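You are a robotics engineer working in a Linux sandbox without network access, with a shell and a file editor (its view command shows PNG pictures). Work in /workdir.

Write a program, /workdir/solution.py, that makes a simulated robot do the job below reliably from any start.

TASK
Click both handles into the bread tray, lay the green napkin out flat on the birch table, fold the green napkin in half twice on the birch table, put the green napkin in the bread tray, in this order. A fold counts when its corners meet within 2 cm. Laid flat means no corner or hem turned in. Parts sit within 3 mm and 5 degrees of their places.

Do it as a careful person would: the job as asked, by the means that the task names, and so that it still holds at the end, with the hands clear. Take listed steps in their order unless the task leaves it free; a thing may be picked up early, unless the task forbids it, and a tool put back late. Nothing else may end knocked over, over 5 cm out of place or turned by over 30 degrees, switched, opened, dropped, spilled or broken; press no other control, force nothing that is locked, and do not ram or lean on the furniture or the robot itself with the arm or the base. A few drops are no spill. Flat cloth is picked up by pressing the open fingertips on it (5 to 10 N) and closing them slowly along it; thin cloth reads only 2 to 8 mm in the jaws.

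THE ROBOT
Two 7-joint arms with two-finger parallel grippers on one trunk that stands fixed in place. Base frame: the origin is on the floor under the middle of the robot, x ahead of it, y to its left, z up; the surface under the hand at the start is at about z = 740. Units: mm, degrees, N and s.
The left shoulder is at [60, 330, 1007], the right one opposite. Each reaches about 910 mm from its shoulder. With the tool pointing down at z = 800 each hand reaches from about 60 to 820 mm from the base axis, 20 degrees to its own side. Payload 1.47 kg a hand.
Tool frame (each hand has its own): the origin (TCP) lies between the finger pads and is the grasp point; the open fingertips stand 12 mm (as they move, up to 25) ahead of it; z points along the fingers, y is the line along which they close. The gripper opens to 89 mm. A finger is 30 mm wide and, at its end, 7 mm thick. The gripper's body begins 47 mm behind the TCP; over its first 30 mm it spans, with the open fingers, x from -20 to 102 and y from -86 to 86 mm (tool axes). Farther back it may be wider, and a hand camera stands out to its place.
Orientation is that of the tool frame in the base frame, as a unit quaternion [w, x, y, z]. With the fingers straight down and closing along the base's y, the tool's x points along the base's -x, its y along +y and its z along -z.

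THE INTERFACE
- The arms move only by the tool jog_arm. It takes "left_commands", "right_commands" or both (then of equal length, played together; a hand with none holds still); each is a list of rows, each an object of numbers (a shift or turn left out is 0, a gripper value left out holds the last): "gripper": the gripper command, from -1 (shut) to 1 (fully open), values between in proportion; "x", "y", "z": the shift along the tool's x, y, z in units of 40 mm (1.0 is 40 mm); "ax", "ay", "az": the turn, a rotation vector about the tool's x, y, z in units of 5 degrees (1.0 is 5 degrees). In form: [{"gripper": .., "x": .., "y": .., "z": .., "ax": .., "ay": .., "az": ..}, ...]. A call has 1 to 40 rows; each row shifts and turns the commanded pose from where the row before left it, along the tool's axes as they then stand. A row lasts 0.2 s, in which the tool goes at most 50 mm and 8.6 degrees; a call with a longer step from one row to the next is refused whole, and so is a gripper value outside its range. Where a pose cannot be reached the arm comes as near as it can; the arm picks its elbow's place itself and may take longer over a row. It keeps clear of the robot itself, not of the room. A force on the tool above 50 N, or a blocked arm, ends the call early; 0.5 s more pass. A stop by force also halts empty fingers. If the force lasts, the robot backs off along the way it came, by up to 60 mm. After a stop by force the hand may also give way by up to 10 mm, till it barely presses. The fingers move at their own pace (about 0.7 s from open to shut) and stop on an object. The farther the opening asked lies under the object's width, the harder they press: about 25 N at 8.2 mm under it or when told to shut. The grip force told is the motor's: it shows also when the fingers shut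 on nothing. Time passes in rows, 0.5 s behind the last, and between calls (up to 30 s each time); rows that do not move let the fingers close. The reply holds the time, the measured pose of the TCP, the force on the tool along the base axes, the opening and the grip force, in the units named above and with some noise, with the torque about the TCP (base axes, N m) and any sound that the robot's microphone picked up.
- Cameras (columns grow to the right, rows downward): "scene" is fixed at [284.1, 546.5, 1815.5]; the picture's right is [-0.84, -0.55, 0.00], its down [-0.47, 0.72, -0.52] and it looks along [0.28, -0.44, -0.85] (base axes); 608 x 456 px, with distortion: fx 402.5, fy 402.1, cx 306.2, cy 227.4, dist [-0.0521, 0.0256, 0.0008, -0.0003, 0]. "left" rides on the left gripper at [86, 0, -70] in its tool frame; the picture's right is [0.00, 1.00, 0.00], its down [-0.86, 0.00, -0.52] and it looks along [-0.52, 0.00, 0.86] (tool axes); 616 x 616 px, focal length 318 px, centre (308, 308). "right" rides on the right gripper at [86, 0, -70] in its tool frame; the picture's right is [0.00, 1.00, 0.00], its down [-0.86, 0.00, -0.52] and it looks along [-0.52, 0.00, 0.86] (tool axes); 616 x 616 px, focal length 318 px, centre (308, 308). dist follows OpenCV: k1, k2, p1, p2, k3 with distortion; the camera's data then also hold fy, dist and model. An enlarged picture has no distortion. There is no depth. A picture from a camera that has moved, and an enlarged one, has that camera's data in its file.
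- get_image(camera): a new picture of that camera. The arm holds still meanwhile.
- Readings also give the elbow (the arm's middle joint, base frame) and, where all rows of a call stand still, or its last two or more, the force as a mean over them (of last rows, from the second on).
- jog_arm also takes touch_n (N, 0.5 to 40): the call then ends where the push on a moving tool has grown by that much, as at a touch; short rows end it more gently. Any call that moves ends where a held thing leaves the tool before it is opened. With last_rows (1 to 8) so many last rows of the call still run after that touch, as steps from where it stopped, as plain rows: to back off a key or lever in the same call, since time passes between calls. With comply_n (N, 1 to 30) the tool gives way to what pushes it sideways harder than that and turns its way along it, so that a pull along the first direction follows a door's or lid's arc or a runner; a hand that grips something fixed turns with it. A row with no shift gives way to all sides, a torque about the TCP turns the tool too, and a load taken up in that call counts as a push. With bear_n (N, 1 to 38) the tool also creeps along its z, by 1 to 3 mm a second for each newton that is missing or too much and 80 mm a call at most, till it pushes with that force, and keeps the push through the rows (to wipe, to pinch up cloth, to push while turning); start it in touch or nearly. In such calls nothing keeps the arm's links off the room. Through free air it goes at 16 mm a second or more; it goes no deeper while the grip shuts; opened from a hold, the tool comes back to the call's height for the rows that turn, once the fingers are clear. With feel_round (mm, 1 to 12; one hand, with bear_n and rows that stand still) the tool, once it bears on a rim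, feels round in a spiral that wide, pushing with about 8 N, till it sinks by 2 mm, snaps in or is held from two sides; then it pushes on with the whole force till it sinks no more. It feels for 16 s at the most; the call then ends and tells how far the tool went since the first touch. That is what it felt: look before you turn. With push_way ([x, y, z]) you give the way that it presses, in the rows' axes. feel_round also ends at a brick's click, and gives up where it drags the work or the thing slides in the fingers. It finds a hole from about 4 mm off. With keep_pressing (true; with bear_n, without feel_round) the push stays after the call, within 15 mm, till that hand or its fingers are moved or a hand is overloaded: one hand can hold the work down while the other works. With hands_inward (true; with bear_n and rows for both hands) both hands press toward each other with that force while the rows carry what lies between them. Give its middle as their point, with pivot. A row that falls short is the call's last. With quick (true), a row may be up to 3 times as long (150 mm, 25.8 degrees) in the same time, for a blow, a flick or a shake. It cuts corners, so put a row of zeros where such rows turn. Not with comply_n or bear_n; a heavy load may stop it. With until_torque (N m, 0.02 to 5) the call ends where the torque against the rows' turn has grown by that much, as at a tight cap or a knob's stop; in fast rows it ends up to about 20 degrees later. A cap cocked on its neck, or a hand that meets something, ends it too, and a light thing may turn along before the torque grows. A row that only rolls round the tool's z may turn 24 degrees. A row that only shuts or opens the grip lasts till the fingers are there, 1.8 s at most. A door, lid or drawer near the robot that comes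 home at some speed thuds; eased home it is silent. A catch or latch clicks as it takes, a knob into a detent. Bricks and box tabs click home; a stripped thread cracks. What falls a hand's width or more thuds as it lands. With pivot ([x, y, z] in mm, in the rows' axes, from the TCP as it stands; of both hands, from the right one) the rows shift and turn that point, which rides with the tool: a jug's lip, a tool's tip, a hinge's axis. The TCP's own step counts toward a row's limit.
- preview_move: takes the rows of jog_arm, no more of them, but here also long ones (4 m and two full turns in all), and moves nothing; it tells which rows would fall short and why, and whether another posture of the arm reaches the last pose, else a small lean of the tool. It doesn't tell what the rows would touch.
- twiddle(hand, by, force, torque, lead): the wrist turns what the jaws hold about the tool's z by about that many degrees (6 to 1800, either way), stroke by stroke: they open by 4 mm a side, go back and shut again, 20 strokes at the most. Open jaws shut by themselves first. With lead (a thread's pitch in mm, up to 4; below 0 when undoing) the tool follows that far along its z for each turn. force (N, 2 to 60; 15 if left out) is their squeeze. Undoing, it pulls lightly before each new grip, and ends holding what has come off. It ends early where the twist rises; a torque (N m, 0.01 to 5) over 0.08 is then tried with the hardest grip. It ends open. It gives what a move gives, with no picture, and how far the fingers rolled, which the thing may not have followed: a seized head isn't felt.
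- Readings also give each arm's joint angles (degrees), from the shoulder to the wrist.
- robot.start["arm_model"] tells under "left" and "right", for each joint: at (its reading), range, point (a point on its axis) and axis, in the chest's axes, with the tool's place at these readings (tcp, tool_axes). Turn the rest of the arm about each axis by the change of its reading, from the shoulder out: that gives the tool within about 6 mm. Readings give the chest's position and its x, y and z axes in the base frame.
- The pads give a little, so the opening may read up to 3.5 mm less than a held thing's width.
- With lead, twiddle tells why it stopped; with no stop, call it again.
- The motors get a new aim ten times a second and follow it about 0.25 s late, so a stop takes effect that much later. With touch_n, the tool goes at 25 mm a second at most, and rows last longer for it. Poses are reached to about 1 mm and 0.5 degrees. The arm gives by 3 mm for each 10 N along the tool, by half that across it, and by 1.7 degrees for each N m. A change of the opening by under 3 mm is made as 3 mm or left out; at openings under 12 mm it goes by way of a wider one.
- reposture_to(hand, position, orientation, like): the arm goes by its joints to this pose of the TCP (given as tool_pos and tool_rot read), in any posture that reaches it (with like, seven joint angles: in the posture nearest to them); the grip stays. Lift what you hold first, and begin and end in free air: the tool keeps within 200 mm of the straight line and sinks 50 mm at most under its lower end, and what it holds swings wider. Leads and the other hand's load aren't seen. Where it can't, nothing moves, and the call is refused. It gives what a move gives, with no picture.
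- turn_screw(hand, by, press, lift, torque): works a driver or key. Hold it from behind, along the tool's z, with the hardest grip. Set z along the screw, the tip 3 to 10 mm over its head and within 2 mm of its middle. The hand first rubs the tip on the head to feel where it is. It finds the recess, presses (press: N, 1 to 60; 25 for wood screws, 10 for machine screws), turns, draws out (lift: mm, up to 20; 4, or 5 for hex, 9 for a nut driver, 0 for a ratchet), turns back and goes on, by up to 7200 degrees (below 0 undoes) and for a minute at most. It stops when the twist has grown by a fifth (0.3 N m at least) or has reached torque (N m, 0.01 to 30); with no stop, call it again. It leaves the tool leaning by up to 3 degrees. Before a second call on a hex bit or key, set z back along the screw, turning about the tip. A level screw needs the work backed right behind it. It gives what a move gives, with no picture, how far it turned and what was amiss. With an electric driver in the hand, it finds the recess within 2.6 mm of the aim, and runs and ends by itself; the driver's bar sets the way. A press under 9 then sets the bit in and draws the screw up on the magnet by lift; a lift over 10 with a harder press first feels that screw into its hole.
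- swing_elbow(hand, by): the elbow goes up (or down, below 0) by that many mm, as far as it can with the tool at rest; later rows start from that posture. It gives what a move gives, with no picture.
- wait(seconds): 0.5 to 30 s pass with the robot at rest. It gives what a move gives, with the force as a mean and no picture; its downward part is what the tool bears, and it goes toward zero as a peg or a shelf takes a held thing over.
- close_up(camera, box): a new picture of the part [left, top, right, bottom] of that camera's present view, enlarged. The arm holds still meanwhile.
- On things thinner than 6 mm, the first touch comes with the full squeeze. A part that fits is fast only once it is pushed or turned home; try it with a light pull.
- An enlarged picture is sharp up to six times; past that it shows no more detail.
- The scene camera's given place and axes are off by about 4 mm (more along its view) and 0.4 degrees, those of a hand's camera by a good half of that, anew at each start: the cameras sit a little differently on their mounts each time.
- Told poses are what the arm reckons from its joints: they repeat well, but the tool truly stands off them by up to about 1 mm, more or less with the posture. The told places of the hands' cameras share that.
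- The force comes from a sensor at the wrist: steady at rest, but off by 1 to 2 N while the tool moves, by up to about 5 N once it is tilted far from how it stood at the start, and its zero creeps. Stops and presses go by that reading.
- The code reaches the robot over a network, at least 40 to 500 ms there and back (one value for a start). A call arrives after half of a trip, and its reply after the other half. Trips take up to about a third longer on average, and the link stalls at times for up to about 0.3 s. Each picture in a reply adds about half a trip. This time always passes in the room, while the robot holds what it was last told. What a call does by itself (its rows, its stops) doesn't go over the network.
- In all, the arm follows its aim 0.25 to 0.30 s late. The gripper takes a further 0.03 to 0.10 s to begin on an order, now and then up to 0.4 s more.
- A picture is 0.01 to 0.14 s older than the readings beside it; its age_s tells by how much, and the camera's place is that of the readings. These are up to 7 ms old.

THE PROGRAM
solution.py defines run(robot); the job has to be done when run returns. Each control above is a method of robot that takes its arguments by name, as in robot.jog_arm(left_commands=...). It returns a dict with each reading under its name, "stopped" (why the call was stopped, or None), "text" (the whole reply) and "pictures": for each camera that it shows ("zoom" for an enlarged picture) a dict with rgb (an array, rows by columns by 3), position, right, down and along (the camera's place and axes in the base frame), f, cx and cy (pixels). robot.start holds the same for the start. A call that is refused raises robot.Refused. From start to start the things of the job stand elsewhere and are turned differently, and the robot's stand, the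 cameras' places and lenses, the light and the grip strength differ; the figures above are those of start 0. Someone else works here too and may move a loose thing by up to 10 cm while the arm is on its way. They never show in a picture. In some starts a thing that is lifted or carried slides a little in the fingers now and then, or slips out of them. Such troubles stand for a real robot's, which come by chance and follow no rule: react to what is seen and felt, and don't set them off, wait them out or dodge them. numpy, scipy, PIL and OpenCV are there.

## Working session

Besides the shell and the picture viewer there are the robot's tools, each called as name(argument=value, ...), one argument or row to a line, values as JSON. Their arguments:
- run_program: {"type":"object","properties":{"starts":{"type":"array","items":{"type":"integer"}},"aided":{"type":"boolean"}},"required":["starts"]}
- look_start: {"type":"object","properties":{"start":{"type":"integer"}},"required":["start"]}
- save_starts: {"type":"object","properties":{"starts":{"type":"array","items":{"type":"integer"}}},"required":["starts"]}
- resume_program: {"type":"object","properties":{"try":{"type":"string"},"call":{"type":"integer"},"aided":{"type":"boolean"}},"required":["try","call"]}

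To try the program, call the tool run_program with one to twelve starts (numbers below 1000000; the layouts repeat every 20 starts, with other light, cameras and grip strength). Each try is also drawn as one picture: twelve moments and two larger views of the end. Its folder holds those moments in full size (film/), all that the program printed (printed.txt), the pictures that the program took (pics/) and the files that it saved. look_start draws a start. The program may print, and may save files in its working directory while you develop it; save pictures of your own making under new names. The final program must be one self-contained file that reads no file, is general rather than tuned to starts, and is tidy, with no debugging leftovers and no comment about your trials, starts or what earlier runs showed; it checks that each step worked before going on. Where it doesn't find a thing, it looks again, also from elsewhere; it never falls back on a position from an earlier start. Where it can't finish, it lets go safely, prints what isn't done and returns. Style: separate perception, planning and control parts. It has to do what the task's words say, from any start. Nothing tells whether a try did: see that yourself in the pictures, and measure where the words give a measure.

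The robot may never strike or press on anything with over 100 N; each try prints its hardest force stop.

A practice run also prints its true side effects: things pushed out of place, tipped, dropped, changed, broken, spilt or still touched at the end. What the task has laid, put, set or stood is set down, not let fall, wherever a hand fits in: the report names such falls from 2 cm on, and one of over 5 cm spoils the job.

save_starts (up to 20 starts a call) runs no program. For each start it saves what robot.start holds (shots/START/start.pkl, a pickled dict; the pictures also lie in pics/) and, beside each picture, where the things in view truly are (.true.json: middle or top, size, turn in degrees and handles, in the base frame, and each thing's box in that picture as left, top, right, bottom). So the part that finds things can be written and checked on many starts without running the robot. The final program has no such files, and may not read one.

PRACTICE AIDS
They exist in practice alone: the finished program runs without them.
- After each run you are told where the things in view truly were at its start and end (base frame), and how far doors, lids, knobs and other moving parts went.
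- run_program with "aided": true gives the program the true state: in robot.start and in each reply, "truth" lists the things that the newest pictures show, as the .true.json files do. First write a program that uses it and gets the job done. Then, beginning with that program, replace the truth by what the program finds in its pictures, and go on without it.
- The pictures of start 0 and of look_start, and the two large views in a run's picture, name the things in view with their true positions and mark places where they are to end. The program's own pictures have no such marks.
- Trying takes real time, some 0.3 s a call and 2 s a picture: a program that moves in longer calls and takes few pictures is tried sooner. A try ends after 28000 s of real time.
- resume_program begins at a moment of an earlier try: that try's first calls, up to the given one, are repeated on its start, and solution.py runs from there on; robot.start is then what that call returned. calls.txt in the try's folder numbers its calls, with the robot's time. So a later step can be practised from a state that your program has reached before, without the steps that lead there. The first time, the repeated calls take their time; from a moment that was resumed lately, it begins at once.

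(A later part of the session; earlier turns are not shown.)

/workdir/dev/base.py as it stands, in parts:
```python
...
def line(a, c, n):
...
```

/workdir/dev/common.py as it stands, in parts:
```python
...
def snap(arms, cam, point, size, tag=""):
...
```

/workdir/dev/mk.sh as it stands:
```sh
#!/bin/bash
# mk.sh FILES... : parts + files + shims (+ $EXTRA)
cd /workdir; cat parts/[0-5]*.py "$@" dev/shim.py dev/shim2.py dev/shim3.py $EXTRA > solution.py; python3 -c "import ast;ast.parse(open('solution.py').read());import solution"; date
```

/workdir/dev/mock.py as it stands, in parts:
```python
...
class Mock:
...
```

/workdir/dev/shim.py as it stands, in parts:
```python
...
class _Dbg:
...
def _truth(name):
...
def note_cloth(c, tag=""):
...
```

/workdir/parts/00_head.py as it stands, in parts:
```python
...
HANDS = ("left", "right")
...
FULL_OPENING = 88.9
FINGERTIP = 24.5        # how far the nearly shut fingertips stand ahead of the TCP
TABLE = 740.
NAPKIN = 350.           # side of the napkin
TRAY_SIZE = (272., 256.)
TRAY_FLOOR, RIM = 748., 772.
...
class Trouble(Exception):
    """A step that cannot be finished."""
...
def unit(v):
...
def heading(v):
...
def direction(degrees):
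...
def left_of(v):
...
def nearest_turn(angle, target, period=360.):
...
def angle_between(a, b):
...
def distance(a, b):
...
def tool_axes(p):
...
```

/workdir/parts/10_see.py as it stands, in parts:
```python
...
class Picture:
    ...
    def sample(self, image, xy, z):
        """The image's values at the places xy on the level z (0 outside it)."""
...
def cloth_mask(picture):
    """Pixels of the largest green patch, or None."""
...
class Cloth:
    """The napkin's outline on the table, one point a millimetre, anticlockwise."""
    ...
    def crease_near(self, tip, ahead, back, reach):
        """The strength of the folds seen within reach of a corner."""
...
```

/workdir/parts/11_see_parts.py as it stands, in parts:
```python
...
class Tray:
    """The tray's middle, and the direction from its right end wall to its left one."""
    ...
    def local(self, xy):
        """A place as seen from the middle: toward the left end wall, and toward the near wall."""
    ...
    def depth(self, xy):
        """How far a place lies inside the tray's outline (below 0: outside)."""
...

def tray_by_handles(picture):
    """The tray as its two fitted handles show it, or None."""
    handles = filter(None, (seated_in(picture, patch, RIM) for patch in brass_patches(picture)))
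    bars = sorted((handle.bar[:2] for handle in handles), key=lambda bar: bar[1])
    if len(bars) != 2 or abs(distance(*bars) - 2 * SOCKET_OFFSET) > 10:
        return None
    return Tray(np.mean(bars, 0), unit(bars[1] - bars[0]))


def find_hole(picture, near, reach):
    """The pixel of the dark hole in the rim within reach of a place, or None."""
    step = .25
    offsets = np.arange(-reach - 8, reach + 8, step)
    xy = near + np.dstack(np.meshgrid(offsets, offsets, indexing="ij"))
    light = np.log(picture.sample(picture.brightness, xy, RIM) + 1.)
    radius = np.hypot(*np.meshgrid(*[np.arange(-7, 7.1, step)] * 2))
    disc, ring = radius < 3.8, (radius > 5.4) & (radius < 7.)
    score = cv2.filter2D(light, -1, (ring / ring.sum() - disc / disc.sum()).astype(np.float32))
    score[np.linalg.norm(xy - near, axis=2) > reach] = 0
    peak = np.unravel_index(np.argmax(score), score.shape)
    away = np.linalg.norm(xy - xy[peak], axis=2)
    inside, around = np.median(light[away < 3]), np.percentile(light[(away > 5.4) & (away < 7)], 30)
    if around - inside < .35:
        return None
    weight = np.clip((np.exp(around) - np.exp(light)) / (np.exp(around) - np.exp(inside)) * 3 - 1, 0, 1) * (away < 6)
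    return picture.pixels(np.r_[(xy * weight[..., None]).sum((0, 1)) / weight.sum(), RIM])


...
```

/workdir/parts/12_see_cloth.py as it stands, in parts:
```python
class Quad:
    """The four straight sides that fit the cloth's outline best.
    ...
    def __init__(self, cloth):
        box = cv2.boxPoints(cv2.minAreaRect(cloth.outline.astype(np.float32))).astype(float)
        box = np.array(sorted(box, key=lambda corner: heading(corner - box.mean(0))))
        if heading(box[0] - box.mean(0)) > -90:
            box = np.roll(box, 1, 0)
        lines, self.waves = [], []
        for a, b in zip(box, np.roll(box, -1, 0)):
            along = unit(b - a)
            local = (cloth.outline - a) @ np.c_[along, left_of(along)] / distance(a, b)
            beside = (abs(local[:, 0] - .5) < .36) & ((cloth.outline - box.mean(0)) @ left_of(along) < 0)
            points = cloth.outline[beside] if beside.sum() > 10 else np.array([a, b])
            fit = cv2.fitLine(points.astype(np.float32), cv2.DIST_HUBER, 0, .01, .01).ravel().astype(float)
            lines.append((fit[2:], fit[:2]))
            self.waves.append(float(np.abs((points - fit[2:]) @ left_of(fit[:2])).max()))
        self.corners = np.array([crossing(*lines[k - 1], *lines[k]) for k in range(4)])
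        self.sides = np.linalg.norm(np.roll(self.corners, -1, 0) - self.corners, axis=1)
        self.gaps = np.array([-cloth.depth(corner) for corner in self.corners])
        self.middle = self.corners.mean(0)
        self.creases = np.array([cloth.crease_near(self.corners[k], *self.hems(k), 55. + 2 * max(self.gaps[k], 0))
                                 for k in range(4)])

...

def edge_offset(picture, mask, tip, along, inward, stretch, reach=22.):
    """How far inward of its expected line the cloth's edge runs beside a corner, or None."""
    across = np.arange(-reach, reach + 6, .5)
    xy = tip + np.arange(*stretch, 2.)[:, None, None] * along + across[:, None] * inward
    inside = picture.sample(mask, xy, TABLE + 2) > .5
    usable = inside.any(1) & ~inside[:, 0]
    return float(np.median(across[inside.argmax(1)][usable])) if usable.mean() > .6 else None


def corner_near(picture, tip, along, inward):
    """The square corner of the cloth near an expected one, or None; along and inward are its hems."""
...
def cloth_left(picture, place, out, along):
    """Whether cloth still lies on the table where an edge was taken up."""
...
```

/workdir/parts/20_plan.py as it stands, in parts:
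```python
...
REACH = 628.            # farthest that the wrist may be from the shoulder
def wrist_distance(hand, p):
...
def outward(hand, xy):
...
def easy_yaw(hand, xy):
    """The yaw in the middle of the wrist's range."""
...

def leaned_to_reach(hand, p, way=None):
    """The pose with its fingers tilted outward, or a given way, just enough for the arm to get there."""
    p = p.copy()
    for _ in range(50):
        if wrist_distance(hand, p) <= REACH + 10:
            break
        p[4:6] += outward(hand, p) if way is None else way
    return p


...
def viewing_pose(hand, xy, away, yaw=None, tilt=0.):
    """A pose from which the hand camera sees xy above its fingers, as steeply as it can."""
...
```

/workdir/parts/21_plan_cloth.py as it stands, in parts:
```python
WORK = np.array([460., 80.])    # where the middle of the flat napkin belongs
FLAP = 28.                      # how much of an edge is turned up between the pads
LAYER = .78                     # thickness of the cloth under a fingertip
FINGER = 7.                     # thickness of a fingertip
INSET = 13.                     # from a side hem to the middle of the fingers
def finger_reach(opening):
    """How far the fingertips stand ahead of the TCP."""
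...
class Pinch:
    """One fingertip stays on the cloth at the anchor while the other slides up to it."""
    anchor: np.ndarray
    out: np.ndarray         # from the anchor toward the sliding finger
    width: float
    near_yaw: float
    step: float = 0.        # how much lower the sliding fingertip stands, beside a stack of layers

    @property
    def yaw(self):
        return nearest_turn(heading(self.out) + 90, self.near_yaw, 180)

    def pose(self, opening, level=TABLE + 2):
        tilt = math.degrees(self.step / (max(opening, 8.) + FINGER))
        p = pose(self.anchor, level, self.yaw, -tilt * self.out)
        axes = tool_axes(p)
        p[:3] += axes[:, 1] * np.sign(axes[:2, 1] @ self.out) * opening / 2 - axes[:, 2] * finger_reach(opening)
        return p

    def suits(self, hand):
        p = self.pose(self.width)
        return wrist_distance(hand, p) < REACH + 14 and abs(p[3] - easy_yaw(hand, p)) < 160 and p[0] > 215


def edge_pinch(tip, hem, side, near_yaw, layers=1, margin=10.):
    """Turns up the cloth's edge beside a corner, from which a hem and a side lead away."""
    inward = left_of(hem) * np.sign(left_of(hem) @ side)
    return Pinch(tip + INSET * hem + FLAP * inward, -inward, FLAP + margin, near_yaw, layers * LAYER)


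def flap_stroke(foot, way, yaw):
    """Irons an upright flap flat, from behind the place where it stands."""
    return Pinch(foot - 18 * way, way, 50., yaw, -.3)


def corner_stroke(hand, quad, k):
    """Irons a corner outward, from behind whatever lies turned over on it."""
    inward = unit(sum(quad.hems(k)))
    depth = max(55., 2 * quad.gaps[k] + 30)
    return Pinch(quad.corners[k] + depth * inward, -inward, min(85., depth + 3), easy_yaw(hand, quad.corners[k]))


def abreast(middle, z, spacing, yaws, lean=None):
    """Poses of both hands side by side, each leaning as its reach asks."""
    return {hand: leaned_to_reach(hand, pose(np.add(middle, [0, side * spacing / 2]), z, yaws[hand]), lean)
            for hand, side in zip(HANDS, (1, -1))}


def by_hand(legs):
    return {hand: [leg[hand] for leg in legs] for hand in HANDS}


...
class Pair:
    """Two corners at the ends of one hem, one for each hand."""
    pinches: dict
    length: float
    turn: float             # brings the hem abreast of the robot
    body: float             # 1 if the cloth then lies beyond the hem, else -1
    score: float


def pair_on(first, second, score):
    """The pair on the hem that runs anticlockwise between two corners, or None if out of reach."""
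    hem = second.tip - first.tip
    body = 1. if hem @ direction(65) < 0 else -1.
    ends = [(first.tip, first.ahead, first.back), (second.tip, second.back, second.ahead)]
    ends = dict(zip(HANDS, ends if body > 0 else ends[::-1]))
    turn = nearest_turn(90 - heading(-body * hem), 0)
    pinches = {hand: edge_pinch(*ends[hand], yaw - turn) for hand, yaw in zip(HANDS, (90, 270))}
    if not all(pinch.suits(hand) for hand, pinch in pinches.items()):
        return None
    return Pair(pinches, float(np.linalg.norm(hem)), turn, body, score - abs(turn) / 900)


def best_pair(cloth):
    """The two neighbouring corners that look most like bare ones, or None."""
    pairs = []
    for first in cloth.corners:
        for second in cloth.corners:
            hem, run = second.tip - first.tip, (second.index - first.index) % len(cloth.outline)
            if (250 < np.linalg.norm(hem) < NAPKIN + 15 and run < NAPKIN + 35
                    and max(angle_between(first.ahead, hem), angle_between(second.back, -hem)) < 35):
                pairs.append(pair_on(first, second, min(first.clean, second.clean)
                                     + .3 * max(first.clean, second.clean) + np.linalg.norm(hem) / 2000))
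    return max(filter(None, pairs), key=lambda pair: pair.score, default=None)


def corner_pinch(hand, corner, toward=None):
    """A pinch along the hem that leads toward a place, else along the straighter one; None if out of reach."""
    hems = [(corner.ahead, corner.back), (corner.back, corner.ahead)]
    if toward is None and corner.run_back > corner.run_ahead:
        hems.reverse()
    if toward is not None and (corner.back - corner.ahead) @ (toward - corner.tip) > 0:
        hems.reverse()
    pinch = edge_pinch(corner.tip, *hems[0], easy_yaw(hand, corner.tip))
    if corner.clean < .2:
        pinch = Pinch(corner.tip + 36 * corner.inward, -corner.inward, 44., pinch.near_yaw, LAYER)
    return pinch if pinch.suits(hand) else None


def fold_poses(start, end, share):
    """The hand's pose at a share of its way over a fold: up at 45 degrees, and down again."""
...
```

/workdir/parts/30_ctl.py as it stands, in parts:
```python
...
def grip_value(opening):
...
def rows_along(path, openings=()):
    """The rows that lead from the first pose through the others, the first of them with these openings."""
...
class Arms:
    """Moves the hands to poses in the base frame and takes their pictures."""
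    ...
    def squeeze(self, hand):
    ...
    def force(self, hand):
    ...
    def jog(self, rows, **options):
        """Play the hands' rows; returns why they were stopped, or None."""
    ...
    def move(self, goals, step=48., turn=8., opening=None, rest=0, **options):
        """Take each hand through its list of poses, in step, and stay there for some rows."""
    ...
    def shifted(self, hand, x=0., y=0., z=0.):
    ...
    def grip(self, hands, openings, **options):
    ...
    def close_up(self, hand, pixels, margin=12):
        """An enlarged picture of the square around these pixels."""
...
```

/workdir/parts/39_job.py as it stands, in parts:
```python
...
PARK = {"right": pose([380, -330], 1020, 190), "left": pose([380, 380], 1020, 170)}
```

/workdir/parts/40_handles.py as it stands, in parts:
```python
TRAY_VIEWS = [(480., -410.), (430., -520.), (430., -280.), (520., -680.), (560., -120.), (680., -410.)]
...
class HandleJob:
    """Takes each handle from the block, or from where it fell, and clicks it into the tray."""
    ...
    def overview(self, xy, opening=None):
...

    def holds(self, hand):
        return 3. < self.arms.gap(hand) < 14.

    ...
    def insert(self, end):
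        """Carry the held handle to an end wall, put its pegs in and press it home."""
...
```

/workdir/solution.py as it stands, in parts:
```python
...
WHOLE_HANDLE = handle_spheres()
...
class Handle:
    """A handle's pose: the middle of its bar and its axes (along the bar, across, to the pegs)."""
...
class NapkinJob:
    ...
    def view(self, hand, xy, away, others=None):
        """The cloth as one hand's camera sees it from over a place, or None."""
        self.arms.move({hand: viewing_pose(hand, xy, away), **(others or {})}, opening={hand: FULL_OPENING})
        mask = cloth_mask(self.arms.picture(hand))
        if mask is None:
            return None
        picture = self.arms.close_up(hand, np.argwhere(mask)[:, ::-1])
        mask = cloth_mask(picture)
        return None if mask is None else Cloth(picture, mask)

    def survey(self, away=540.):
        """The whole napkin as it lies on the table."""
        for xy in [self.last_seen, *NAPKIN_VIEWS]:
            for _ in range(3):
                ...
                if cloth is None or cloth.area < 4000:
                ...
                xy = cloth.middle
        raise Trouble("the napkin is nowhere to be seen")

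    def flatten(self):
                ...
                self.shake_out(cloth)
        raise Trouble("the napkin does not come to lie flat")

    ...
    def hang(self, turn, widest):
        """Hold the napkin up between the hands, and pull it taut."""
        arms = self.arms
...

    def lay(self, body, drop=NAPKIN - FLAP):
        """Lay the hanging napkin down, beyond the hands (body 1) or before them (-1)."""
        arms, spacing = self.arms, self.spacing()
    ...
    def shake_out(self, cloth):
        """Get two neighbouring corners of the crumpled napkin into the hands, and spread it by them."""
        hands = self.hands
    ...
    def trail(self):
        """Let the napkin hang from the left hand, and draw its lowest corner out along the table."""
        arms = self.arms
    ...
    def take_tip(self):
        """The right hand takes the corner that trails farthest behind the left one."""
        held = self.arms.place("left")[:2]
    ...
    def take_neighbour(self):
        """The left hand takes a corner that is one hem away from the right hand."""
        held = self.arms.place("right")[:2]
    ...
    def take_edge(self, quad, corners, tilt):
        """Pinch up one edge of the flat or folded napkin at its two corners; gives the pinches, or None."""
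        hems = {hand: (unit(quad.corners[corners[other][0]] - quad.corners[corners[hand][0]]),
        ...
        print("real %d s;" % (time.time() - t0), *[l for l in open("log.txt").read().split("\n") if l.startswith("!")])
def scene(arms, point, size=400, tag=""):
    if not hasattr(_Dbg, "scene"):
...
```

```bash
cd /workdir && python3 - <<'E'
p='/workdir/parts/11_see_parts.py'; s=open(p).read()
a=s.index('def tray_by_handles'); b=s.index('def find_hole(')
s=s[:a]+s[b:]
open(p,'w').write(s)

p='/workdir/parts/40_handles.py'; s=open(p).read()
s=s.replace('''    def holds(self, hand):
        return 3.''','''    def tray_now(self):
        """The tray as its holes showed it, unless it has been moved since."""
        known = self.tray
        for xy in [known.middle + [70, 0], *TRAY_VIEWS]:
            self.overview(xy, FULL_OPENING)
            if self.tray is not known:
                break
        if distance(self.tray.middle, known.middle) < 22 and angle_between(self.tray.along, known.along) < 4:
            self.tray = known
        return self.tray

    def holds(self, hand):
        return 3.''')
open(p,'w').write(s)

p='/workdir/parts/12_see_cloth.py'; s=open(p).read()
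old=s[s.index("        self.creases = np.array([cloth.crease_near"):s.index("def edge_offset")]
new='''        self.creases = np.array([cloth.crease_near(self.corners[k], *self.hems(k), 55. + 2 * np.clip(gap, 0, 60))
                                 for k, gap in enumerate(self.gaps)])
        u, v = (share[..., None] for share in np.meshgrid(*[np.linspace(.14, .86, 130)] * 2))
        a, b, c, d = self.corners
        inside = (1 - v) * (a + u * (b - a)) + v * (d + u * (c - d))
        self.bulge = float(np.percentile(cloth.picture.sample(cloth.creases, inside, cloth.level), 99))

    def hems(self, k):
        """Directions from a corner to the next one and to the one before."""
        return unit(self.corners[(k + 1) % 4] - self.corners[k]), unit(self.corners[k - 1] - self.corners[k])

    def flawed_corners(self):
        return [k for k in range(4) if self.gaps[k] > 5 or self.creases[k] > .03]

    def is_rectangle(self, size, slack):
        """Whether the outline is that of a rectangle of this depth and width."""
        return np.abs(self.sides - np.tile(size, 2)).max() < slack and max(self.waves) < slack + 4


'''
s=s.replace(old,new)
open(p,'w').write(s)

p='/workdir/parts/21_plan_cloth.py'; s=open(p).read()
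s=s.replace('''FLAP = 28.                      # how much of an edge is turned up between the pads
''','''FLAP = 30.                      # how much of an edge is turned up between the pads
CURL = 5.                       # how much shorter that part stays once it is laid down
''')
old=s[s.index("    step: float = 0. "):s.index("def corner_stroke")]
new='''    step: float = 0.        # how much lower the sliding fingertip stands, beside a stack of layers
    level: float = TABLE

    @property
    def yaw(self):
        return nearest_turn(heading(self.out) + 90, self.near_yaw, 180)

    def pose(self, opening, height=2.):
        tilt = math.degrees(self.step / (max(opening, 8.) + FINGER))
        p = pose(self.anchor, self.level + height, self.yaw, -tilt * self.out)
        axes = tool_axes(p)
        p[:3] += axes[:, 1] * np.sign(axes[:2, 1] @ self.out) * opening / 2 - axes[:, 2] * finger_reach(opening)
        return p

    def suits(self, hand, tray):
        """Whether the hand gets there, clear of the trunk and of the tray."""
        p = self.pose(self.width)
        return (wrist_distance(hand, p) < REACH + 14 and abs(p[3] - easy_yaw(hand, p)) < 160 and p[0] > 215
                and tray.local(p)[0] > TRAY_SIZE[0] / 2 + 55)


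def edge_pinch(tip, hem, side, near_yaw, layers=1, margin=10.):
    """Turns up the cloth's edge beside a corner, from which a hem and a side lead away."""
    inward = left_of(hem) * np.sign(left_of(hem) @ side)
    flap = FLAP + 4 * (layers - 1)
    return Pinch(tip + INSET * hem + flap * inward, -inward, flap + margin, near_yaw, layers * LAYER)


def tip_pinch(tip, inward, near_yaw, layers=1):
    """Gathers a corner along its middle line."""
    return Pinch(tip + 36 * inward, -inward, 44., near_yaw, layers * LAYER)


def middle_pinch(cloth, tray):
    """A hand, and its pinch amid the cloth, as far from the tray's walls as can be."""
    places = (cloth.outline[::8, None] + np.linspace(.1, 1, 10)[:, None] * (cloth.middle - cloth.outline[::8, None]))
    place = max(places.reshape(-1, 2), key=lambda xy: min(abs(tray.depth(xy)), 90) + min(cloth.depth(xy), 30) * 2)
    hand = "left" if place[1] > 0 else "right"
    level = TRAY_FLOOR if tray.depth(place) > 0 else TABLE
    return hand, Pinch(place + [22, 0], np.array([-1., 0.]), 44., 180., 0., level)


def flap_stroke(foot, way, yaw):
    """Irons an upright flap flat, from behind the place where it stands."""
    return Pinch(foot - 18 * way, way, 50., yaw, -1.)


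'''
s=s.replace(old,new)
old=s[s.index("def abreast"):s.index("def by_hand")]
new='''def abreast(middle, z, spacing, yaws):
    """Poses of both hands side by side, each leaning as its reach asks."""
    return {hand: leaned_to_reach(hand, pose(np.add(middle, [0, side * spacing / 2]), z, yaws[hand]))
            for hand, side in zip(HANDS, (1, -1))}


'''
s=s.replace(old,new)
old=s[s.index("def pair_on"):]
new='''def pair_on(first, second, score):
    """The pair on the hem that runs anticlockwise between two corners."""
    hem = second.tip - first.tip
    body = 1. if hem @ direction(65) < 0 else -1.
    ends = [(first.tip, first.ahead, first.back), (second.tip, second.back, second.ahead)]
    ends = dict(zip(HANDS, ends if body > 0 else ends[::-1]))
    turn = nearest_turn(90 - heading(-body * hem), 0)
    pinches = {hand: edge_pinch(*ends[hand], yaw - turn) for hand, yaw in zip(HANDS, (90, 270))}
    return Pair(pinches, turn, body, score - abs(turn) / 900)


def pairs_of(cloth, tray):
    """Neighbouring corners within reach, those first that look most like bare ones."""
    pairs = []
    for first in cloth.corners:
        for second in cloth.corners:
            hem, run = second.tip - first.tip, (second.index - first.index) % len(cloth.outline)
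            if (250 < np.linalg.norm(hem) < NAPKIN + 15 and run < NAPKIN + 35
                    and max(angle_between(first.ahead, hem), angle_between(second.back, -hem)) < 35):
                pairs.append(pair_on(first, second, min(first.clean, second.clean)
                                     + .3 * max(first.clean, second.clean) + np.linalg.norm(hem) / 2000))
    pairs = [pair for pair in pairs if all(pinch.suits(hand, tray) for hand, pinch in pair.pinches.items())]
    return sorted(pairs, key=lambda pair: -pair.score)


def corner_pinch(hand, corner, toward=None):
    """A pinch along the hem that leads toward a place, else along the straighter one."""
    hems = [(corner.ahead, corner.back), (corner.back, corner.ahead)]
    if toward is None and corner.run_back > corner.run_ahead:
        hems.reverse()
    if toward is not None and (corner.back - corner.ahead) @ (toward - corner.tip) > 0:
        hems.reverse()
    if corner.clean < .2:
        return tip_pinch(corner.tip, corner.inward, easy_yaw(hand, corner.tip))
    return edge_pinch(corner.tip, *hems[0], easy_yaw(hand, corner.tip))


@dataclass
class Fold:
    """For each hand, the number of the corner that it takes and of the one that it lays it on."""
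    starts: dict
    ends: dict
    layers: int
    left_share: float       # the left hand's share of a difference in the two hems' lengths
    size: tuple             # depth and width of the result

    def hems(self, quad):
        """For each hand, the directions from its corner to the other hand's and to its goal."""
        return {hand: tuple(unit(quad.corners[k] - quad.corners[self.starts[hand]])
                            for k in (self.starts[other], self.ends[hand])) for hand, other in (HANDS, HANDS[::-1])}


FOLDS = [Fold({"right": 0, "left": 1}, {"right": 3, "left": 2}, 1, .5, (NAPKIN + 2, NAPKIN / 2 + 2)),
         Fold({"right": 0, "left": 3}, {"right": 1, "left": 2}, 2, 0., (NAPKIN / 2 + 2, NAPKIN / 2 + 2))]


def fold_goals(fold, starts, targets, way, flap):
    """The hands' poses that bring the carried edge onto the one between the targets."""
    hem = unit(targets["right"] - targets["left"])
    way = left_of(hem) * np.sign(left_of(hem) @ way)
    spacing = distance(starts["left"][:2], starts["right"][:2]) - 1
    spare = distance(targets["left"], targets["right"]) - 2 * INSET - spacing
    left = targets["left"] + (INSET + fold.left_share * spare) * hem - (flap - CURL) * way
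    return {hand: pose(left + along * hem, TABLE + FINGERTIP + 7, nearest_turn(heading(hem), starts[hand][3], 180))
            for hand, along in zip(HANDS, (0, spacing))}, hem, way


def fold_pose(start, end, share):
    """The hand's pose at a share of its way over a fold: up at 45 degrees, and down again."""
    rise = min(share, 1 - share) * distance(start[:2], end[:2]) + 8 * math.sin(math.pi * share)
    between = start + share * (end - start)
    return pose(between, end[2] + rise, between[3])


def lifting_poses(pinch):
    """Draws the folded napkin up by its closed corner, so that it hangs straight."""
    return [pose(pinch.anchor + shift, z, pinch.yaw) for shift, z in
            (((-10, -10), 830), ((-50, -60), 930), ((-60, -120), 1040))]


def laying_poses(tray, near_yaw):
    """Lowers the hanging napkin's tip over the tray's far left corner and draws it in along the diagonal."""
    way = direction(heading(tray.along) - 50)
    stops = ((195, -24, 1040), (195, -24, 995), (120, -22, 985), (60, -16, 945), (-20, -6, 870), (-90, 0, 783))
    yaw = nearest_turn(heading(way) + 90, near_yaw, 180)
    return [pose(tray.middle + ahead * way + aside * left_of(way), z, yaw) for ahead, aside, z in stops]
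'''
s=s.replace(old,new)
s=s.replace("    pinches: dict\n    length: float\n","    pinches: dict\n")
open(p,'w').write(s)

p='/workdir/parts/20_plan.py'; s=open(p).read()
s=s.replace('''def leaned_to_reach(hand, p, way=None):
    """The pose with its fingers tilted outward, or a given way, just enough for the arm to get there."""''','''def leaned_to_reach(hand, p):
    """The pose with its fingers tilted outward, just enough for the arm to get there."""''').replace("outward(hand, p) if way is None else way","outward(hand, p)")
open(p,'w').write(s)
E
cat > parts/31_ctl_cloth.py <<'E'
PRESS = 15.             # N on the fingertips in a pinch


class ClothHands:
    """Pinches cloth up from a surface and lets it go again."""

    def __init__(self, arms):
        self.arms = arms

    def holds(self, hands=HANDS):
        return all(.8 < self.arms.gap(hand) < 14 for hand in hands)

    def hover(self, pinches, height):
        routes = {}
        for hand, pinch in pinches.items():
            goal = pinch.pose(pinch.width, height)
            over = pose(goal, max(goal[2], min(self.arms.pose(hand)[2], 900)), goal[3], goal[4:])
            routes[hand] = [leaned_to_reach(hand, over), leaned_to_reach(hand, goal)]
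        self.arms.move(routes, opening={hand: pinch.width for hand, pinch in pinches.items()}, rest=1)

    def _slide(self, pinches, openings, **options):
        """Work the jaws through these openings while the anchored fingertips stay in place."""
        rows = {hand: rows_along([pinch.pose(opening) for opening in openings[hand]], openings[hand][1:])
                for hand, pinch in pinches.items()}
        self.arms.jog({hand: [{}] * (6 if options else 0) + r + [{}] for hand, r in rows.items()}, **options)

    def pinch(self, pinches):
        """Press the open fingertips down and close them; tells whether each hand has cloth."""
        arms = self.arms
        goals = {hand: pinch.pose(pinch.width, 5) for hand, pinch in pinches.items()}
        if any(distance(arms.place(hand), p[:3]) > 90 for hand, p in goals.items()):
            self.hover(pinches, 50)
        arms.move({hand: [p + [0, 0, 20, 0, 0, 0], p] for hand, p in goals.items()}, step=16, rest=1)
        if any(distance(arms.place(hand)[:2], p[:2]) > 6 for hand, p in goals.items()):
            return False
        self._slide(pinches, {hand: np.linspace(pinch.width, 9, 7) for hand, pinch in pinches.items()}, bear_n=PRESS)
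        arms.move({hand: arms.shifted(hand, z=.27 * arms.force(hand)[2]) for hand in pinches}, rest=2)
        arms.grip(pinches, [0])
        self.tighten(pinches)
        return self.holds(pinches)

    def tighten(self, hands):
        """Shut anew the jaws that have stuck on a crosswise bit of cloth, or have gone slack."""
        arms = self.arms
        for _ in range(2):
            slack = [hand for hand in hands if arms.gap(hand) > 4.8 or arms.squeeze(hand) < 15]
            if slack:
                arms.jog({hand: [{"gripper": grip_value(arms.gap(hand) + 5)}, {"gripper": -1.}] for hand in slack})

    def let_go(self, hands=HANDS, opening=36):
        self.arms.grip(hands, [opening / 3, opening])
        self.rise(hands)

    def rise(self, hands=HANDS, by=90):
        self.arms.move({hand: leaned_to_reach(hand, self.arms.shifted(hand, z=by)) for hand in hands})

    def iron(self, strokes):
        """Press the shut fingertips down, and slide one of them outward."""
        arms = self.arms
        if any(distance(arms.place(hand), stroke.pose(3)[:3]) > 130 for hand, stroke in strokes.items()):
            self.hover(strokes, 60)
        arms.move({hand: [stroke.pose(3, height) for height in (40, 24, 7)] for hand, stroke in strokes.items()},
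                  step=14, opening=3)
        arms.jog({hand: [{}] * 7 for hand in strokes}, bear_n=5)
        self._slide(strokes, dict.fromkeys(strokes, [3., 9.]))
        self._slide(strokes, {hand: np.linspace(9, stroke.width, 10) for hand, stroke in strokes.items()}, bear_n=6)
        self.rise(strokes)

    def lay_flaps(self, way):
        """Let go of upright flaps on the table, and stroke them flat in this direction."""
        arms = self.arms
        feet = {hand: Pinch(arms.place(hand)[:2], way, 30., arms.pose(hand)[3]) for hand in HANDS}
        self._slide(feet, dict.fromkeys(HANDS, [3., 12., 21., 30.]))
        arms.move({hand: foot.pose(30, 43) for hand, foot in feet.items()}, step=20)
        self.iron({hand: flap_stroke(foot.anchor, way, foot.yaw) for hand, foot in feet.items()})


E
cat > parts/50_napkin.py <<'E'
NAPKIN_VIEWS = [(520., 270.), (460., 60.), (650., 380.), (380., 400.), (680., 60.), (480., -150.), (450., -400.)]


class NapkinJob:
    """Spreads the napkin out, folds it and lays it in the tray."""

    def __init__(self, arms, tray):
        self.arms, self.tray = arms, tray
        self.hands = ClothHands(arms)
        self.last_seen = np.array(NAPKIN_VIEWS[0])

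    def view(self, hand, xy, away, others=None, level=TABLE):
        """The cloth as one hand's camera sees it from over a place, or None."""
        self.arms.move({hand: viewing_pose(hand, xy, away), **(others or {})}, opening={hand: FULL_OPENING})
        mask = cloth_mask(self.arms.picture(hand))
        if mask is None:
            return None
        picture = self.arms.close_up(hand, np.argwhere(mask)[:, ::-1])
        mask = cloth_mask(picture)
        return None if mask is None else Cloth(picture, mask, level + 1)

    def survey(self, away=540.):
        """The whole napkin, wherever it lies."""
        for xy in [self.last_seen, *NAPKIN_VIEWS]:
            for _ in range(3):
                hand, other = HANDS if xy[1] > -170 else HANDS[::-1]
                cloth = self.view(hand, xy, away, {other: PARK[other]})
                if cloth is None or cloth.area < 4000:
                    break
                if distance(cloth.middle, xy) < 60:
                    self.last_seen = cloth.middle
                    return cloth
                xy = cloth.middle
        raise Trouble("the napkin is nowhere to be seen")

    def flatten(self):
        """Work the napkin till it lies flat and square in its place; gives its outline."""
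        ironed, area, body = False, 0., 0.
        for count in range(20):
            cloth = self.survey()
            quad, pairs = Quad(cloth), pairs_of(cloth, self.tray)
            flawed = quad.flawed_corners()
            if is_in_place(quad, 7. if count < 12 else 11.) and not (flawed and ironed):
                if not flawed:
                    return quad
                self.iron_corners(quad, flawed)
                ironed = True
                continue
            if cloth.area < area + .015 * NAPKIN ** 2:      # the last hem was of no help
                pairs = [pair for pair in pairs if pair.body != body or abs(pair.turn) > 45]
            if pairs and cloth.area > .55 * NAPKIN ** 2:
                area, body = cloth.area, -pairs[0].body if ironed and flawed else pairs[0].body
                self.relay(pairs[0], body)
            else:
                area = 0.
                self.shake_out(cloth)
            ironed = False
        raise Trouble("the napkin does not come to lie flat")

    def iron_corners(self, quad, flawed):
        for row in ({"right": 0, "left": 3}, {"right": 1, "left": 2}):
            strokes = {hand: corner_stroke(hand, quad, k) for hand, k in row.items() if k in flawed}
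            if strokes:
                self.hands.iron(strokes)

    def relay(self, pair, body):
        """Lift the napkin by two neighbouring corners and lay it down anew."""
        if not self.hands.pinch(pair.pinches):
            self.hands.let_go()
            return
        self.hang(pair.turn, NAPKIN - 2 * INSET)
        self.lay(body)
        self.hands.lay_flaps(np.array([-body, 0.]))

    def spacing(self):
        return distance(self.arms.place("left")[:2], self.arms.place("right")[:2])

    def hang(self, turn, widest):
        """Hold the napkin up between the hands, and pull it taut."""
        arms = self.arms
        yaws = {hand: nearest_turn(90, np.clip(arms.pose(hand)[3] + turn, 1, 359), 180) for hand in HANDS}
        clear = {hand: leaned_to_reach(hand, arms.shifted(hand, z=70)) for hand in HANDS}
        spacing = np.clip(self.spacing(), 180, widest) - 6
        arms.move(by_hand([clear, abreast(WORK, 1145, spacing, yaws)]), step=40, rest=1)
        if arms.move(abreast(WORK, 1145, widest, yaws), step=5, touch_n=2.):
            arms.move(abreast(WORK, 1145, self.spacing() - 6, yaws))

    def lay(self, body, drop=NAPKIN - FLAP):
        """Lay the hanging napkin down, beyond the hands (body 1) or before them (-1)."""
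        arms, spacing = self.arms, self.spacing()
        yaws = {hand: nearest_turn(90, arms.pose(hand)[3], 180) for hand in HANDS}
        start, end, top = WORK[0] + body * 230, WORK[0] - body * (NAPKIN / 2 - FLAP), TABLE + FINGERTIP + drop + 24

        def at(*stops):
            return by_hand([abreast([x, WORK[1]], z, spacing, yaws) for x, z in stops])

        arms.move(at((start, top)), step=30, rest=3)
        arms.move(at((start - body * 35, top - 45), (end + body * 70, 800), (end, 771)), step=30)
        self.last_seen = WORK

    def shake_out(self, cloth):
        """Get two neighbouring corners of the crumpled napkin into the hands, and spread it by them."""
        hands = self.hands
        corners = sorted(cloth.corners, key=lambda corner: -corner.clean - distance(corner.tip, cloth.middle) / 500)
        pinch = self.first_within_reach("left", [corner_pinch("left", corner) for corner in corners])
        if pinch is None or self.tray.depth(cloth.middle) > -40:
            self.fetch_back(cloth)
        elif not hands.pinch({"left": pinch}):
            hands.let_go(["left"])
        elif not self.trail() or not self.take_tip():
            self.set_down("left", np.array([430., 330.]))
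        else:
            self.hang(0., 480.)
            self.lay(1., min(NAPKIN, NAPKIN ** 2 / (self.spacing() + 40)) - 10)
            hands.let_go(["left"])
            if hands.holds(["right"]) and self.take_neighbour():
                self.hang(0., NAPKIN)
                self.lay(-1.)
            hands.let_go()

    def first_within_reach(self, hand, pinches):
        return next((pinch for pinch in pinches if pinch.suits(hand, self.tray)), None)

    def fetch_back(self, cloth):
        """Bring the napkin to the middle of the work place, from the tray or from afar."""
        hand, pinch = middle_pinch(cloth, self.tray)
        if not self.hands.pinch({hand: pinch}):
            self.hands.let_go([hand])
            return
        self.hands.rise([hand], 350)
        self.arms.move({hand: leaned_to_reach(hand, pose(WORK, 1110, pinch.yaw))}, step=36)
        self.set_down(hand, WORK + [0, 80])

    def set_down(self, hand, xy):
        yaw = self.arms.pose(hand)[3]
        self.arms.move({hand: [leaned_to_reach(hand, pose(xy, z, yaw)) for z in (920, 780)]})
        self.hands.let_go([hand])
        self.last_seen = xy

    def trail(self):
        """Let the napkin hang from the left hand, and draw its lowest corner out along the table."""
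        arms = self.arms
        yaw = np.clip(arms.pose("left")[3], 90, 270)
        stops = ((60, 1250), (-125, 1250), (270, 1020), (370, 900), (400, 880))
        legs = [arms.shifted("left", z=80), *(pose([430, y], z, yaw) for y, z in stops)]
        legs = [leaned_to_reach("left", p) for p in legs]
        arms.move({"left": legs[:3]}, rest=3)
        arms.move({"left": legs[3:]}, step=30)
        return self.hands.holds(["left"])

    def take_corner(self, hand, look, rate):
        """Pinch the corner that rates best, by its looks and its way from the other hand."""
        other = HANDS[hand == "left"]
        held = self.arms.place(other)[:2]
        for _ in range(3):
            cloth = self.view(hand, *look) if self.hands.holds([other]) else None
            rated = sorted((cloth.corners if cloth else []), key=lambda corner: -corner.clean - rate(corner.tip - held))
            pinch = self.first_within_reach(hand, [corner_pinch(hand, corner, held) for corner in rated
                                                   if rate(corner.tip - held) > -math.inf])
            if pinch is None:
                break
            if self.hands.pinch({hand: pinch}):
                return True
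            self.hands.let_go([hand])
        self.arms.move({hand: PARK[hand]})
        return False

    def take_tip(self):
        """The right hand takes the corner that trails farthest behind the left one."""
        return self.take_corner("right", ([430, 110], 480),
                                lambda way: np.linalg.norm(way) / 60 if way[1] < -160 else -math.inf)

    def take_neighbour(self):
        """The left hand takes a corner that is one hem away from the right hand."""
        return self.take_corner("left", (WORK + [20, 40], 520),
                                lambda way: way[0] / 150 if 240 < np.linalg.norm(way) < NAPKIN + 10 else -math.inf)

    def fold(self, quad, fold):
        """Make a fold; gives the new outline, or None if the napkin has to be spread out anew."""
        size = quad.sides[:2]
        for _ in range(4):
            carried = self.carry_edge(quad, fold)
            quad = Quad(self.survey(580. - 100 * fold.layers if carried else 540.))
            if carried:
                return quad if is_well_folded(quad, fold.size) else None
            if not quad.is_rectangle(size, 10.) or quad.bulge > BULGE:
                break
        return None

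    def take_edge(self, quad, fold):
        """Pinch up one edge of the flat or folded napkin at its two corners; gives the pinches, or None."""
        hems = fold.hems(quad)

        def pinches_at(tips, margin):
            return {hand: edge_pinch(tip, *hems[hand], nearest_turn(heading(hems[hand][0]), easy_yaw(hand, tip)),
                                     fold.layers, margin) for hand, tip in tips.items()}

        tips = {hand: quad.corners[fold.starts[hand]] for hand in HANDS}
        self.hands.hover(pinches_at(tips, 10.), 45)
        tips = {hand: corner_near(self.arms.picture(hand), tips[hand], *hems[hand]) for hand in HANDS}
        if any(tip is None for tip in tips.values()):
            self.hands.rise()
            return None
        pinches = pinches_at(tips, 7.)
        if self.hands.pinch(pinches):
            return pinches
        self.hands.lay_flaps(-hems["left"][1])
        return None

    def carry_edge(self, quad, fold):
        """Carry one edge over to the opposite one; tells whether it got there."""
        arms = self.arms
        pinches = self.take_edge(quad, fold)
        if pinches is None:
            return False
        starts = {hand: arms.pose(hand) for hand in HANDS}
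        targets = {hand: quad.corners[fold.ends[hand]] for hand in HANDS}
        flap = pinches["left"].width - 7.
        goals, hem, way = fold_goals(fold, starts, targets, -pinches["left"].out, flap)

        def carry_to(*shares):
            arms.move({hand: [fold_pose(starts[hand], goals[hand], share) for share in shares] for hand in HANDS},
                      step=28, rest=1)

        carry_to(.1, .2)
        if not self.hands.holds() or any(cloth_left(arms.picture(hand), pinch.anchor, pinch.out, direction(pinch.yaw))
                                         for hand, pinch in pinches.items()):
            carry_to(.1, 0.)
            self.hands.lay_flaps(-way)
            return False
        carry_to(.47, .53, .86)
        for hand, side in zip(HANDS, (1, -1)):
            seen = corner_near(arms.picture(hand), targets[hand], side * hem, -way)
            targets[hand] = targets[hand] if seen is None else seen
        goals, hem, way = fold_goals(fold, starts, targets, way, flap)
        arms.move(goals, step=12, rest=1)
        self.hands.lay_flaps(way)
        self.last_seen = (quad.middle + (targets["left"] + targets["right"]) / 2) / 2
        return True

    def put_away(self, quad):
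        """Hang the folded napkin up by its closed corner and lay it in the tray; tells whether it lies well."""
        arms, hand = self.arms, "right"
        arms.move({"left": PARK["left"]})
        for _ in range(3):
            inward = unit(sum(quad.hems(0)))
            self.hands.hover({hand: tip_pinch(quad.corners[0], inward, 135.)}, 50)
            tip = corner_near(arms.picture(hand), quad.corners[0], *quad.hems(0))
            pinch = None if tip is None else tip_pinch(tip, inward, 135., 4)
            if pinch and self.hands.pinch({hand: pinch}):
                break
            self.hands.let_go([hand])
            quad = Quad(self.survey(380.))
            arms.move({"left": PARK["left"]})
            if not is_well_folded(quad, FOLDS[1].size):
                return False
        else:
            return False
        arms.move({hand: lifting_poses(pinch)}, step=25, rest=2)
        if not self.hands.holds([hand]):
            return False
        over, *laying = laying_poses(self.tray, pinch.yaw)
        arms.move({hand: over}, step=32, rest=3)
        arms.move({hand: laying}, step=20, rest=1)
        self.hands.let_go([hand], 30)
        self.last_seen = self.tray.middle
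        cloth = self.view(hand, self.tray.middle, 380., level=TRAY_FLOOR + 2)
        return cloth is not None and lies_in_tray(Quad(cloth), self.tray)


def do_job(arms, open_steps):
    """Work through the steps, striking each off the list while it holds."""
    handles = HandleJob(arms)
    handles.run()
    napkin, napkin_steps = NapkinJob(arms, handles.tray), open_steps[1:]
    for _ in range(4):
        open_steps[:] = napkin_steps
        quad = napkin.flatten()
        open_steps.pop(0)
        for fold in FOLDS:
            quad = quad and napkin.fold(quad, fold)
        if quad:
            open_steps.pop(0)
            napkin.tray = handles.tray_now()
            if napkin.put_away(quad):
                open_steps.pop(0)
                return
    raise Trouble("the napkin does not stay folded corner on corner")


def stand_clear(arms):
    """Set down whatever is still held, and take the hands away."""
    holding = [hand for hand in HANDS if .8 < arms.gap(hand) < 14]
    if holding:
        arms.move({hand: pose(arms.pose(hand), TABLE + 32, arms.pose(hand)[3]) for hand in holding}, step=5, touch_n=3)
        arms.grip(holding, [30])
    arms.move({hand: [pose(arms.pose(hand), max(arms.pose(hand)[2], 900), arms.pose(hand)[3], arms.pose(hand)[4:]),
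                      PARK[hand]] for hand in HANDS})


def run(robot):
    arms = Arms(robot)
    open_steps = ["click both handles into the tray", "lay the napkin out flat", "fold the napkin in half twice",
                  "put the napkin in the tray"]
    try:
        do_job(arms, open_steps)
    except (Trouble, robot.Refused) as trouble:
        print(f"Not done: {', '.join(open_steps)} ({trouble}).")
    stand_clear(arms)
E
cat >> parts/21_plan_cloth.py <<'E'


def is_in_place(quad, slack):
    """Whether the whole napkin lies spread where both hands can fold it."""
    skew = nearest_turn(heading(quad.corners[1] - quad.corners[0]), 0)
    return quad.is_rectangle((NAPKIN + 2, NAPKIN + 2), slack) and abs(skew) < 8 and distance(quad.middle, WORK) < 25


def is_well_folded(quad, size):
    return quad.is_rectangle(size, 12.) and quad.gaps.max() < 16 and quad.bulge < BULGE


def lies_in_tray(quad, tray):
    return quad.is_rectangle(FOLDS[1].size, 18.) and quad.bulge < 1.5 * BULGE and tray.depth(quad.corners).min() > -5


E
sed -i 's/^INSET = 13\..*/&\nBULGE = .045                    # the strongest crease within a napkin that lies flat/' parts/21_plan_cloth.py
tail -c 200 parts/39_job.py; tail -c 200 parts/12_see_cloth.py | cat -A | tail -4
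```

```text
# ----------------------------------------------------------------- the job

PARK = {"right": pose([380, -330], 1020, 190), "left": pose([380, 380], 1020, 170)}
        shifts.append(offsets[np.argmax(mirrored * (abs(offsets) < 12))] / 2)$
    return float(np.median(shifts))$
$
$
```

```bash
cd /workdir && printf '\n' >> parts/39_job.py && cat > dev/shim2.py <<'E'
def _wrap(cls, name, before=None, after=None):
    f = getattr(cls, name)
    def g(self, *a, **k):
        if before: before(self, *a, **k)
        r = f(self, *a, **k)
        if after: after(self, r, *a, **k)
        return r
    setattr(cls, name, g)
def _true():
    t = (_truth("green napkin") or [None])[0]
    return t and np.array(t["own_corners"]).astype(int).tolist()
def _spread():
    c = _true()
    return c and round(max(distance(a, np.array(b)) for a in c for b in c))
def _viewed(job, c, *a, **k):
    if c is None: return
    note_cloth(c, a[0])
    q = Quad(c); print("q  t=%d" % job.arms.reading["time"], q.corners.round().astype(int).tolist(), "sides", q.sides.round(), "gaps", q.gaps.round(), "waves", np.round(q.waves), "cr", (q.creases * 1000).round(), "bulge", round(q.bulge * 1000))
    _Dbg.quad = q
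_wrap(NapkinJob, "view", after=_viewed)
for _n in ("relay", "hang", "lay", "shake_out", "iron_corners", "fetch_back", "put_away"):
    _wrap(NapkinJob, _n, before=lambda self, *a, _n=_n, **k: print("> " + _n, *[round(x, 1) for x in a if isinstance(x, (int, float))], *[x for x in a if isinstance(x, list)], *["pair %.2f %d %d" % (x.score, x.turn, x.body) for x in a if isinstance(x, Pair)]))
def _corner_shots(job, hand, ks, tag):
    for k in ks:
        snap(job.arms, hand, 90, tag + str(k), np.r_[_Dbg.quad.corners[k], 748])
def _folded(job, r, quad, fold):
    print("! fold", fold.layers, r is not None, "t=%d" % job.arms.reading["time"], _spread() if fold.layers == 2 else "")
    if r is not None and CORNERS: _corner_shots(job, "left", (2, 3) if fold.layers == 1 else (2,), "f%d_" % fold.layers)
def _put(job, r, quad):
    print("! put", r, "t=%d" % job.arms.reading["time"], _spread())
    if CORNERS: _corner_shots(job, "right", (2,), "put")
CORNERS = True
_wrap(NapkinJob, "flatten", after=lambda self, r: print("! flat t=%d" % self.arms.reading["time"]))
_wrap(NapkinJob, "fold", after=_folded)
_wrap(NapkinJob, "put_away", after=_put)
_wrap(ClothHands, "pinch", after=lambda self, r, P, *a: print("> pinched", r, {h[0]: (p.anchor.round().tolist(), round(heading(p.out)), self.arms.gap(h)) for h, p in P.items()}))
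_corner_near = corner_near
def corner_near(picture, tip, *a):
    r = _corner_near(picture, tip, *a); print("> corner", tip.round(1), "->", None if r is None else r.round(1), "true", _true()); return r
_cloth_left = cloth_left
def cloth_left(*a):
    r = _cloth_left(*a); print("> left behind", r, _true()); return r
np.set_printoptions(precision=1, suppress=True, linewidth=200)
E
sed -i 's/^for _n in.*/for _n in ("fetch_standing", "fetch_loose", "insert", "is_fast", "hand_over", "lay_down"):/' dev/shim3.py
cat > dev/mock2.py <<'E'
import sys; sys.path.insert(0,'/workdir/dev'); from mock import *
import inspect
tri=[[290,-150],[540,80],[290,300]]; sq=[[285,-95],[637,-95],[637,257],[285,257]]; h1=[[285,80],[637,80],[637,257],[285,257]]; h2=[[460,80],[637,80],[637,257],[460,257]]
intray=[[290,-570],[467,-570],[467,-393],[290,-393]]
state=dict(shape=heap)
class M(Mock):
    def get_image(s,camera):
        st=[f.function for f in inspect.stack()]
        sh=wedge if 'take_tip' in st else tri if 'take_neighbour' in st else state['shape']
        s.shapes=[sh]; return Mock.get_image(s,camera)
def after(cls,name,*shapes):
    f=getattr(cls,name); it=iter(shapes)
    def g(*a,**k):
        r=f(*a,**k); state['shape']=next(it); return r
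    setattr(cls,name,g)
N=S.NapkinJob
after(N,'shake_out',flat,flat,flat); after(N,'relay',sq,sq); after(N,'carry_edge',h1,h2,h1,h2); after(S,'laying_poses',intray,intray)
S.finger_offset=lambda *a: 0.
S.cloth_left=lambda *a: False
verdicts=iter([False,True]); f=S.lies_in_tray; S.lies_in_tray=lambda *a: (print('in tray',f(*a)),next(verdicts))[1]
S.find_tray=lambda *a: S.Tray(np.array([379.,-484]),np.array([0,1.]))
def hrun(self): self.overview([450,-410])
S.HandleJob.run=hrun
os.makedirs('/workdir/tmp/mock',exist_ok=True); os.chdir('/workdir/tmp/mock'); S.run(M([heap],1))
E
bash dev/mk.sh && python3 dev/mock2.py; grep -v "^    #" tmp/mock/log.txt | cut -c1-150 | grep -v "^q\|^c\|> corner\|> left"; awk 'length>120' parts/*.py
```

```text
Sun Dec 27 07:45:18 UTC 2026
NameError: name 'snap' is not defined
real 1 s; ! flat t=119 ! fold 1 True t=153 
> shake_out
> pinched True {'l': ([441.0, 319.0], 86, 2.0)}
> pinched True {'r': ([445.0, 9.0], -140, 2.0)}
> hang 0.0 480.0
> lay 1.0 246.5
> pinched True {'l': ([511.0, 93.0], -48, 2.0)}
> hang 0.0 350.0
> lay -1.0
> relay 1.0 pair 1.47 0 1
> pinched True {'l': ([370.0, 228.0], 180, 2.0), 'r': ([370.0, -87.0], -180, 2.0)}
> hang -0.1 324.0
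> lay 1.0
! flat t=119
> pinched True {'l': ([625.0, -65.0], -90, 2.0), 'r': ([297.0, -65.0], -90, 2.0)}
! fold 1 True t=153 
Traceback (most recent call last):
  File "/workdir/solution.py", line 1674, in run
    _run(robot)
    ~~~~^^^^^^^
  File "/workdir/solution.py", line 1611, in run
    do_job(arms, open_steps)
    ~~~~~~^^^^^^^^^^^^^^^^^^
  File "/workdir/solution.py", line 1586, in do_job
    quad = quad and napkin.fold(quad, fold)
                    ~~~~~~~~~~~^^^^^^^^^^^^
  File "/workdir/solution.py", line 1698, in g
    if after: after(self, r, *a, **k)
              ~~~~~^^^^^^^^^^^^^^^^^^
  File "/workdir/solution.py", line 1720, in _folded
    if r is not None and CORNERS: _corner_shots(job, "left", (2, 3) if fold.layers == 1 else (2,), "f%d_" % fold.layers)
                                  ~~~~~~~~~~~~~^^^^^^^^^^^^^^^^^^^^^^^^^^^^^^^^^^^^^^^^^^^^^^^^^^^^^^^^^^^^^^^^^^^^^^^^^
  File "/workdir/solution.py", line 1717, in _corner_shots
    snap(job.arms, hand, 90, tag + str(k), np.r_[_Dbg.quad.corners[k], 748])
    ^^^^
NameError: name 'snap' is not defined

        guess = Handle(arms.place("left") + swing @ (handle.bar - point - [0, 0, 20]), swing @ handle.axes, WHOLE_HANDLE)
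```

```bash
cd /workdir && python3 - <<'E'
s=open('runs/037_start12/solution.py').read()
a=s.index('def scene(arms'); b=s.index('def _wrap(')
t=open('dev/shim2.py').read()
open('dev/shim2.py','w').write(s[a:b]+t)
p='parts/40_handles.py'; s=open(p).read()
s=s.replace("""        guess = Handle(arms.place("left") + swing @ (handle.bar - point - [0, 0, 20]), swing @ handle.axes, WHOLE_HANDLE)
""","""        bar = arms.place("left") + swing @ (handle.bar - point - [0, 0, 20])
        guess = Handle(bar, swing @ handle.axes, WHOLE_HANDLE)
""")
open(p,'w').write(s)
E
bash dev/mk.sh && python3 dev/mock2.py; grep -v "^    #" tmp/mock/log.txt | cut -c1-150 | grep -v "^q\|^c\|> corner\|> left" | tail -32
```

```text
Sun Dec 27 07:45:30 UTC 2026
real 4 s; ! flat t=119 ! fold 1 True t=153  ! fold 2 True t=185 None ! put False t=214 None ! flat t=274 ! fold 1 True t=309  ! fold 2 True t=341 None ! put True t=369 None
> pinched True {'l': ([511.0, 93.0], -48, 2.0)}
> hang 0.0 350.0
> lay -1.0
> relay 1.0 pair 1.47 0 1
> pinched True {'l': ([370.0, 228.0], 180, 2.0), 'r': ([370.0, -87.0], -180, 2.0)}
> hang -0.1 324.0
> lay 1.0
! flat t=119
> pinched True {'l': ([625.0, -65.0], -90, 2.0), 'r': ([297.0, -65.0], -90, 2.0)}
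! fold 1 True t=153 
> pinched True {'l': ([319.0, 245.0], -180, 2.0), 'r': ([319.0, 92.0], -180, 2.0)}
! fold 2 True t=185 None
> put_away
> pinched True {'r': ([486.0, 105.0], -135, 2.0)}
in tray True
! put False t=214 None
> shake_out
> fetch_back
> pinched True {'r': ([436.0, -517.0], 180, 2.0)}
> relay -1.0 pair 1.47 0 -1
> pinched True {'l': ([651.0, 227.0], 0, 2.0), 'r': ([650.0, -87.0], 0, 2.0)}
> hang 0.1 324.0
> lay -1.0
! flat t=274
> pinched True {'l': ([625.0, -65.0], -90, 2.0), 'r': ([297.0, -65.0], -90, 2.0)}
! fold 1 True t=309 
> pinched True {'l': ([319.0, 245.0], -180, 2.0), 'r': ([319.0, 92.0], -180, 2.0)}
! fold 2 True t=341 None
> put_away
> pinched True {'r': ([486.0, 105.0], -135, 2.0)}
in tray True
! put True t=369 None
```

```bash
cd /workdir && sed -i 's/    for _ in range(4):\n        open_steps/X/' parts/50_napkin.py && python3 - <<'E'
p='parts/50_napkin.py'; s=open(p).read()
s=s.replace("""    for _ in range(4):
        open_steps[:]""","""    for _ in range(ATTEMPTS):
        open_steps[:]""").replace("NAPKIN_VIEWS = [","ATTEMPTS = 4\nNAPKIN_VIEWS = [")
open(p,'w').write(s)
E
echo "ATTEMPTS = 1" > dev/x1.py; EXTRA=dev/x1.py bash dev/mk.sh; tail -2 solution.py
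```

```text
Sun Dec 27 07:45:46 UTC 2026
    _wrap(HandleJob, _n, after=lambda self, r, *a, _n=_n, **k: print("> did", _n, r, "t=%d" % self.arms.reading["time"]))
ATTEMPTS = 1
```

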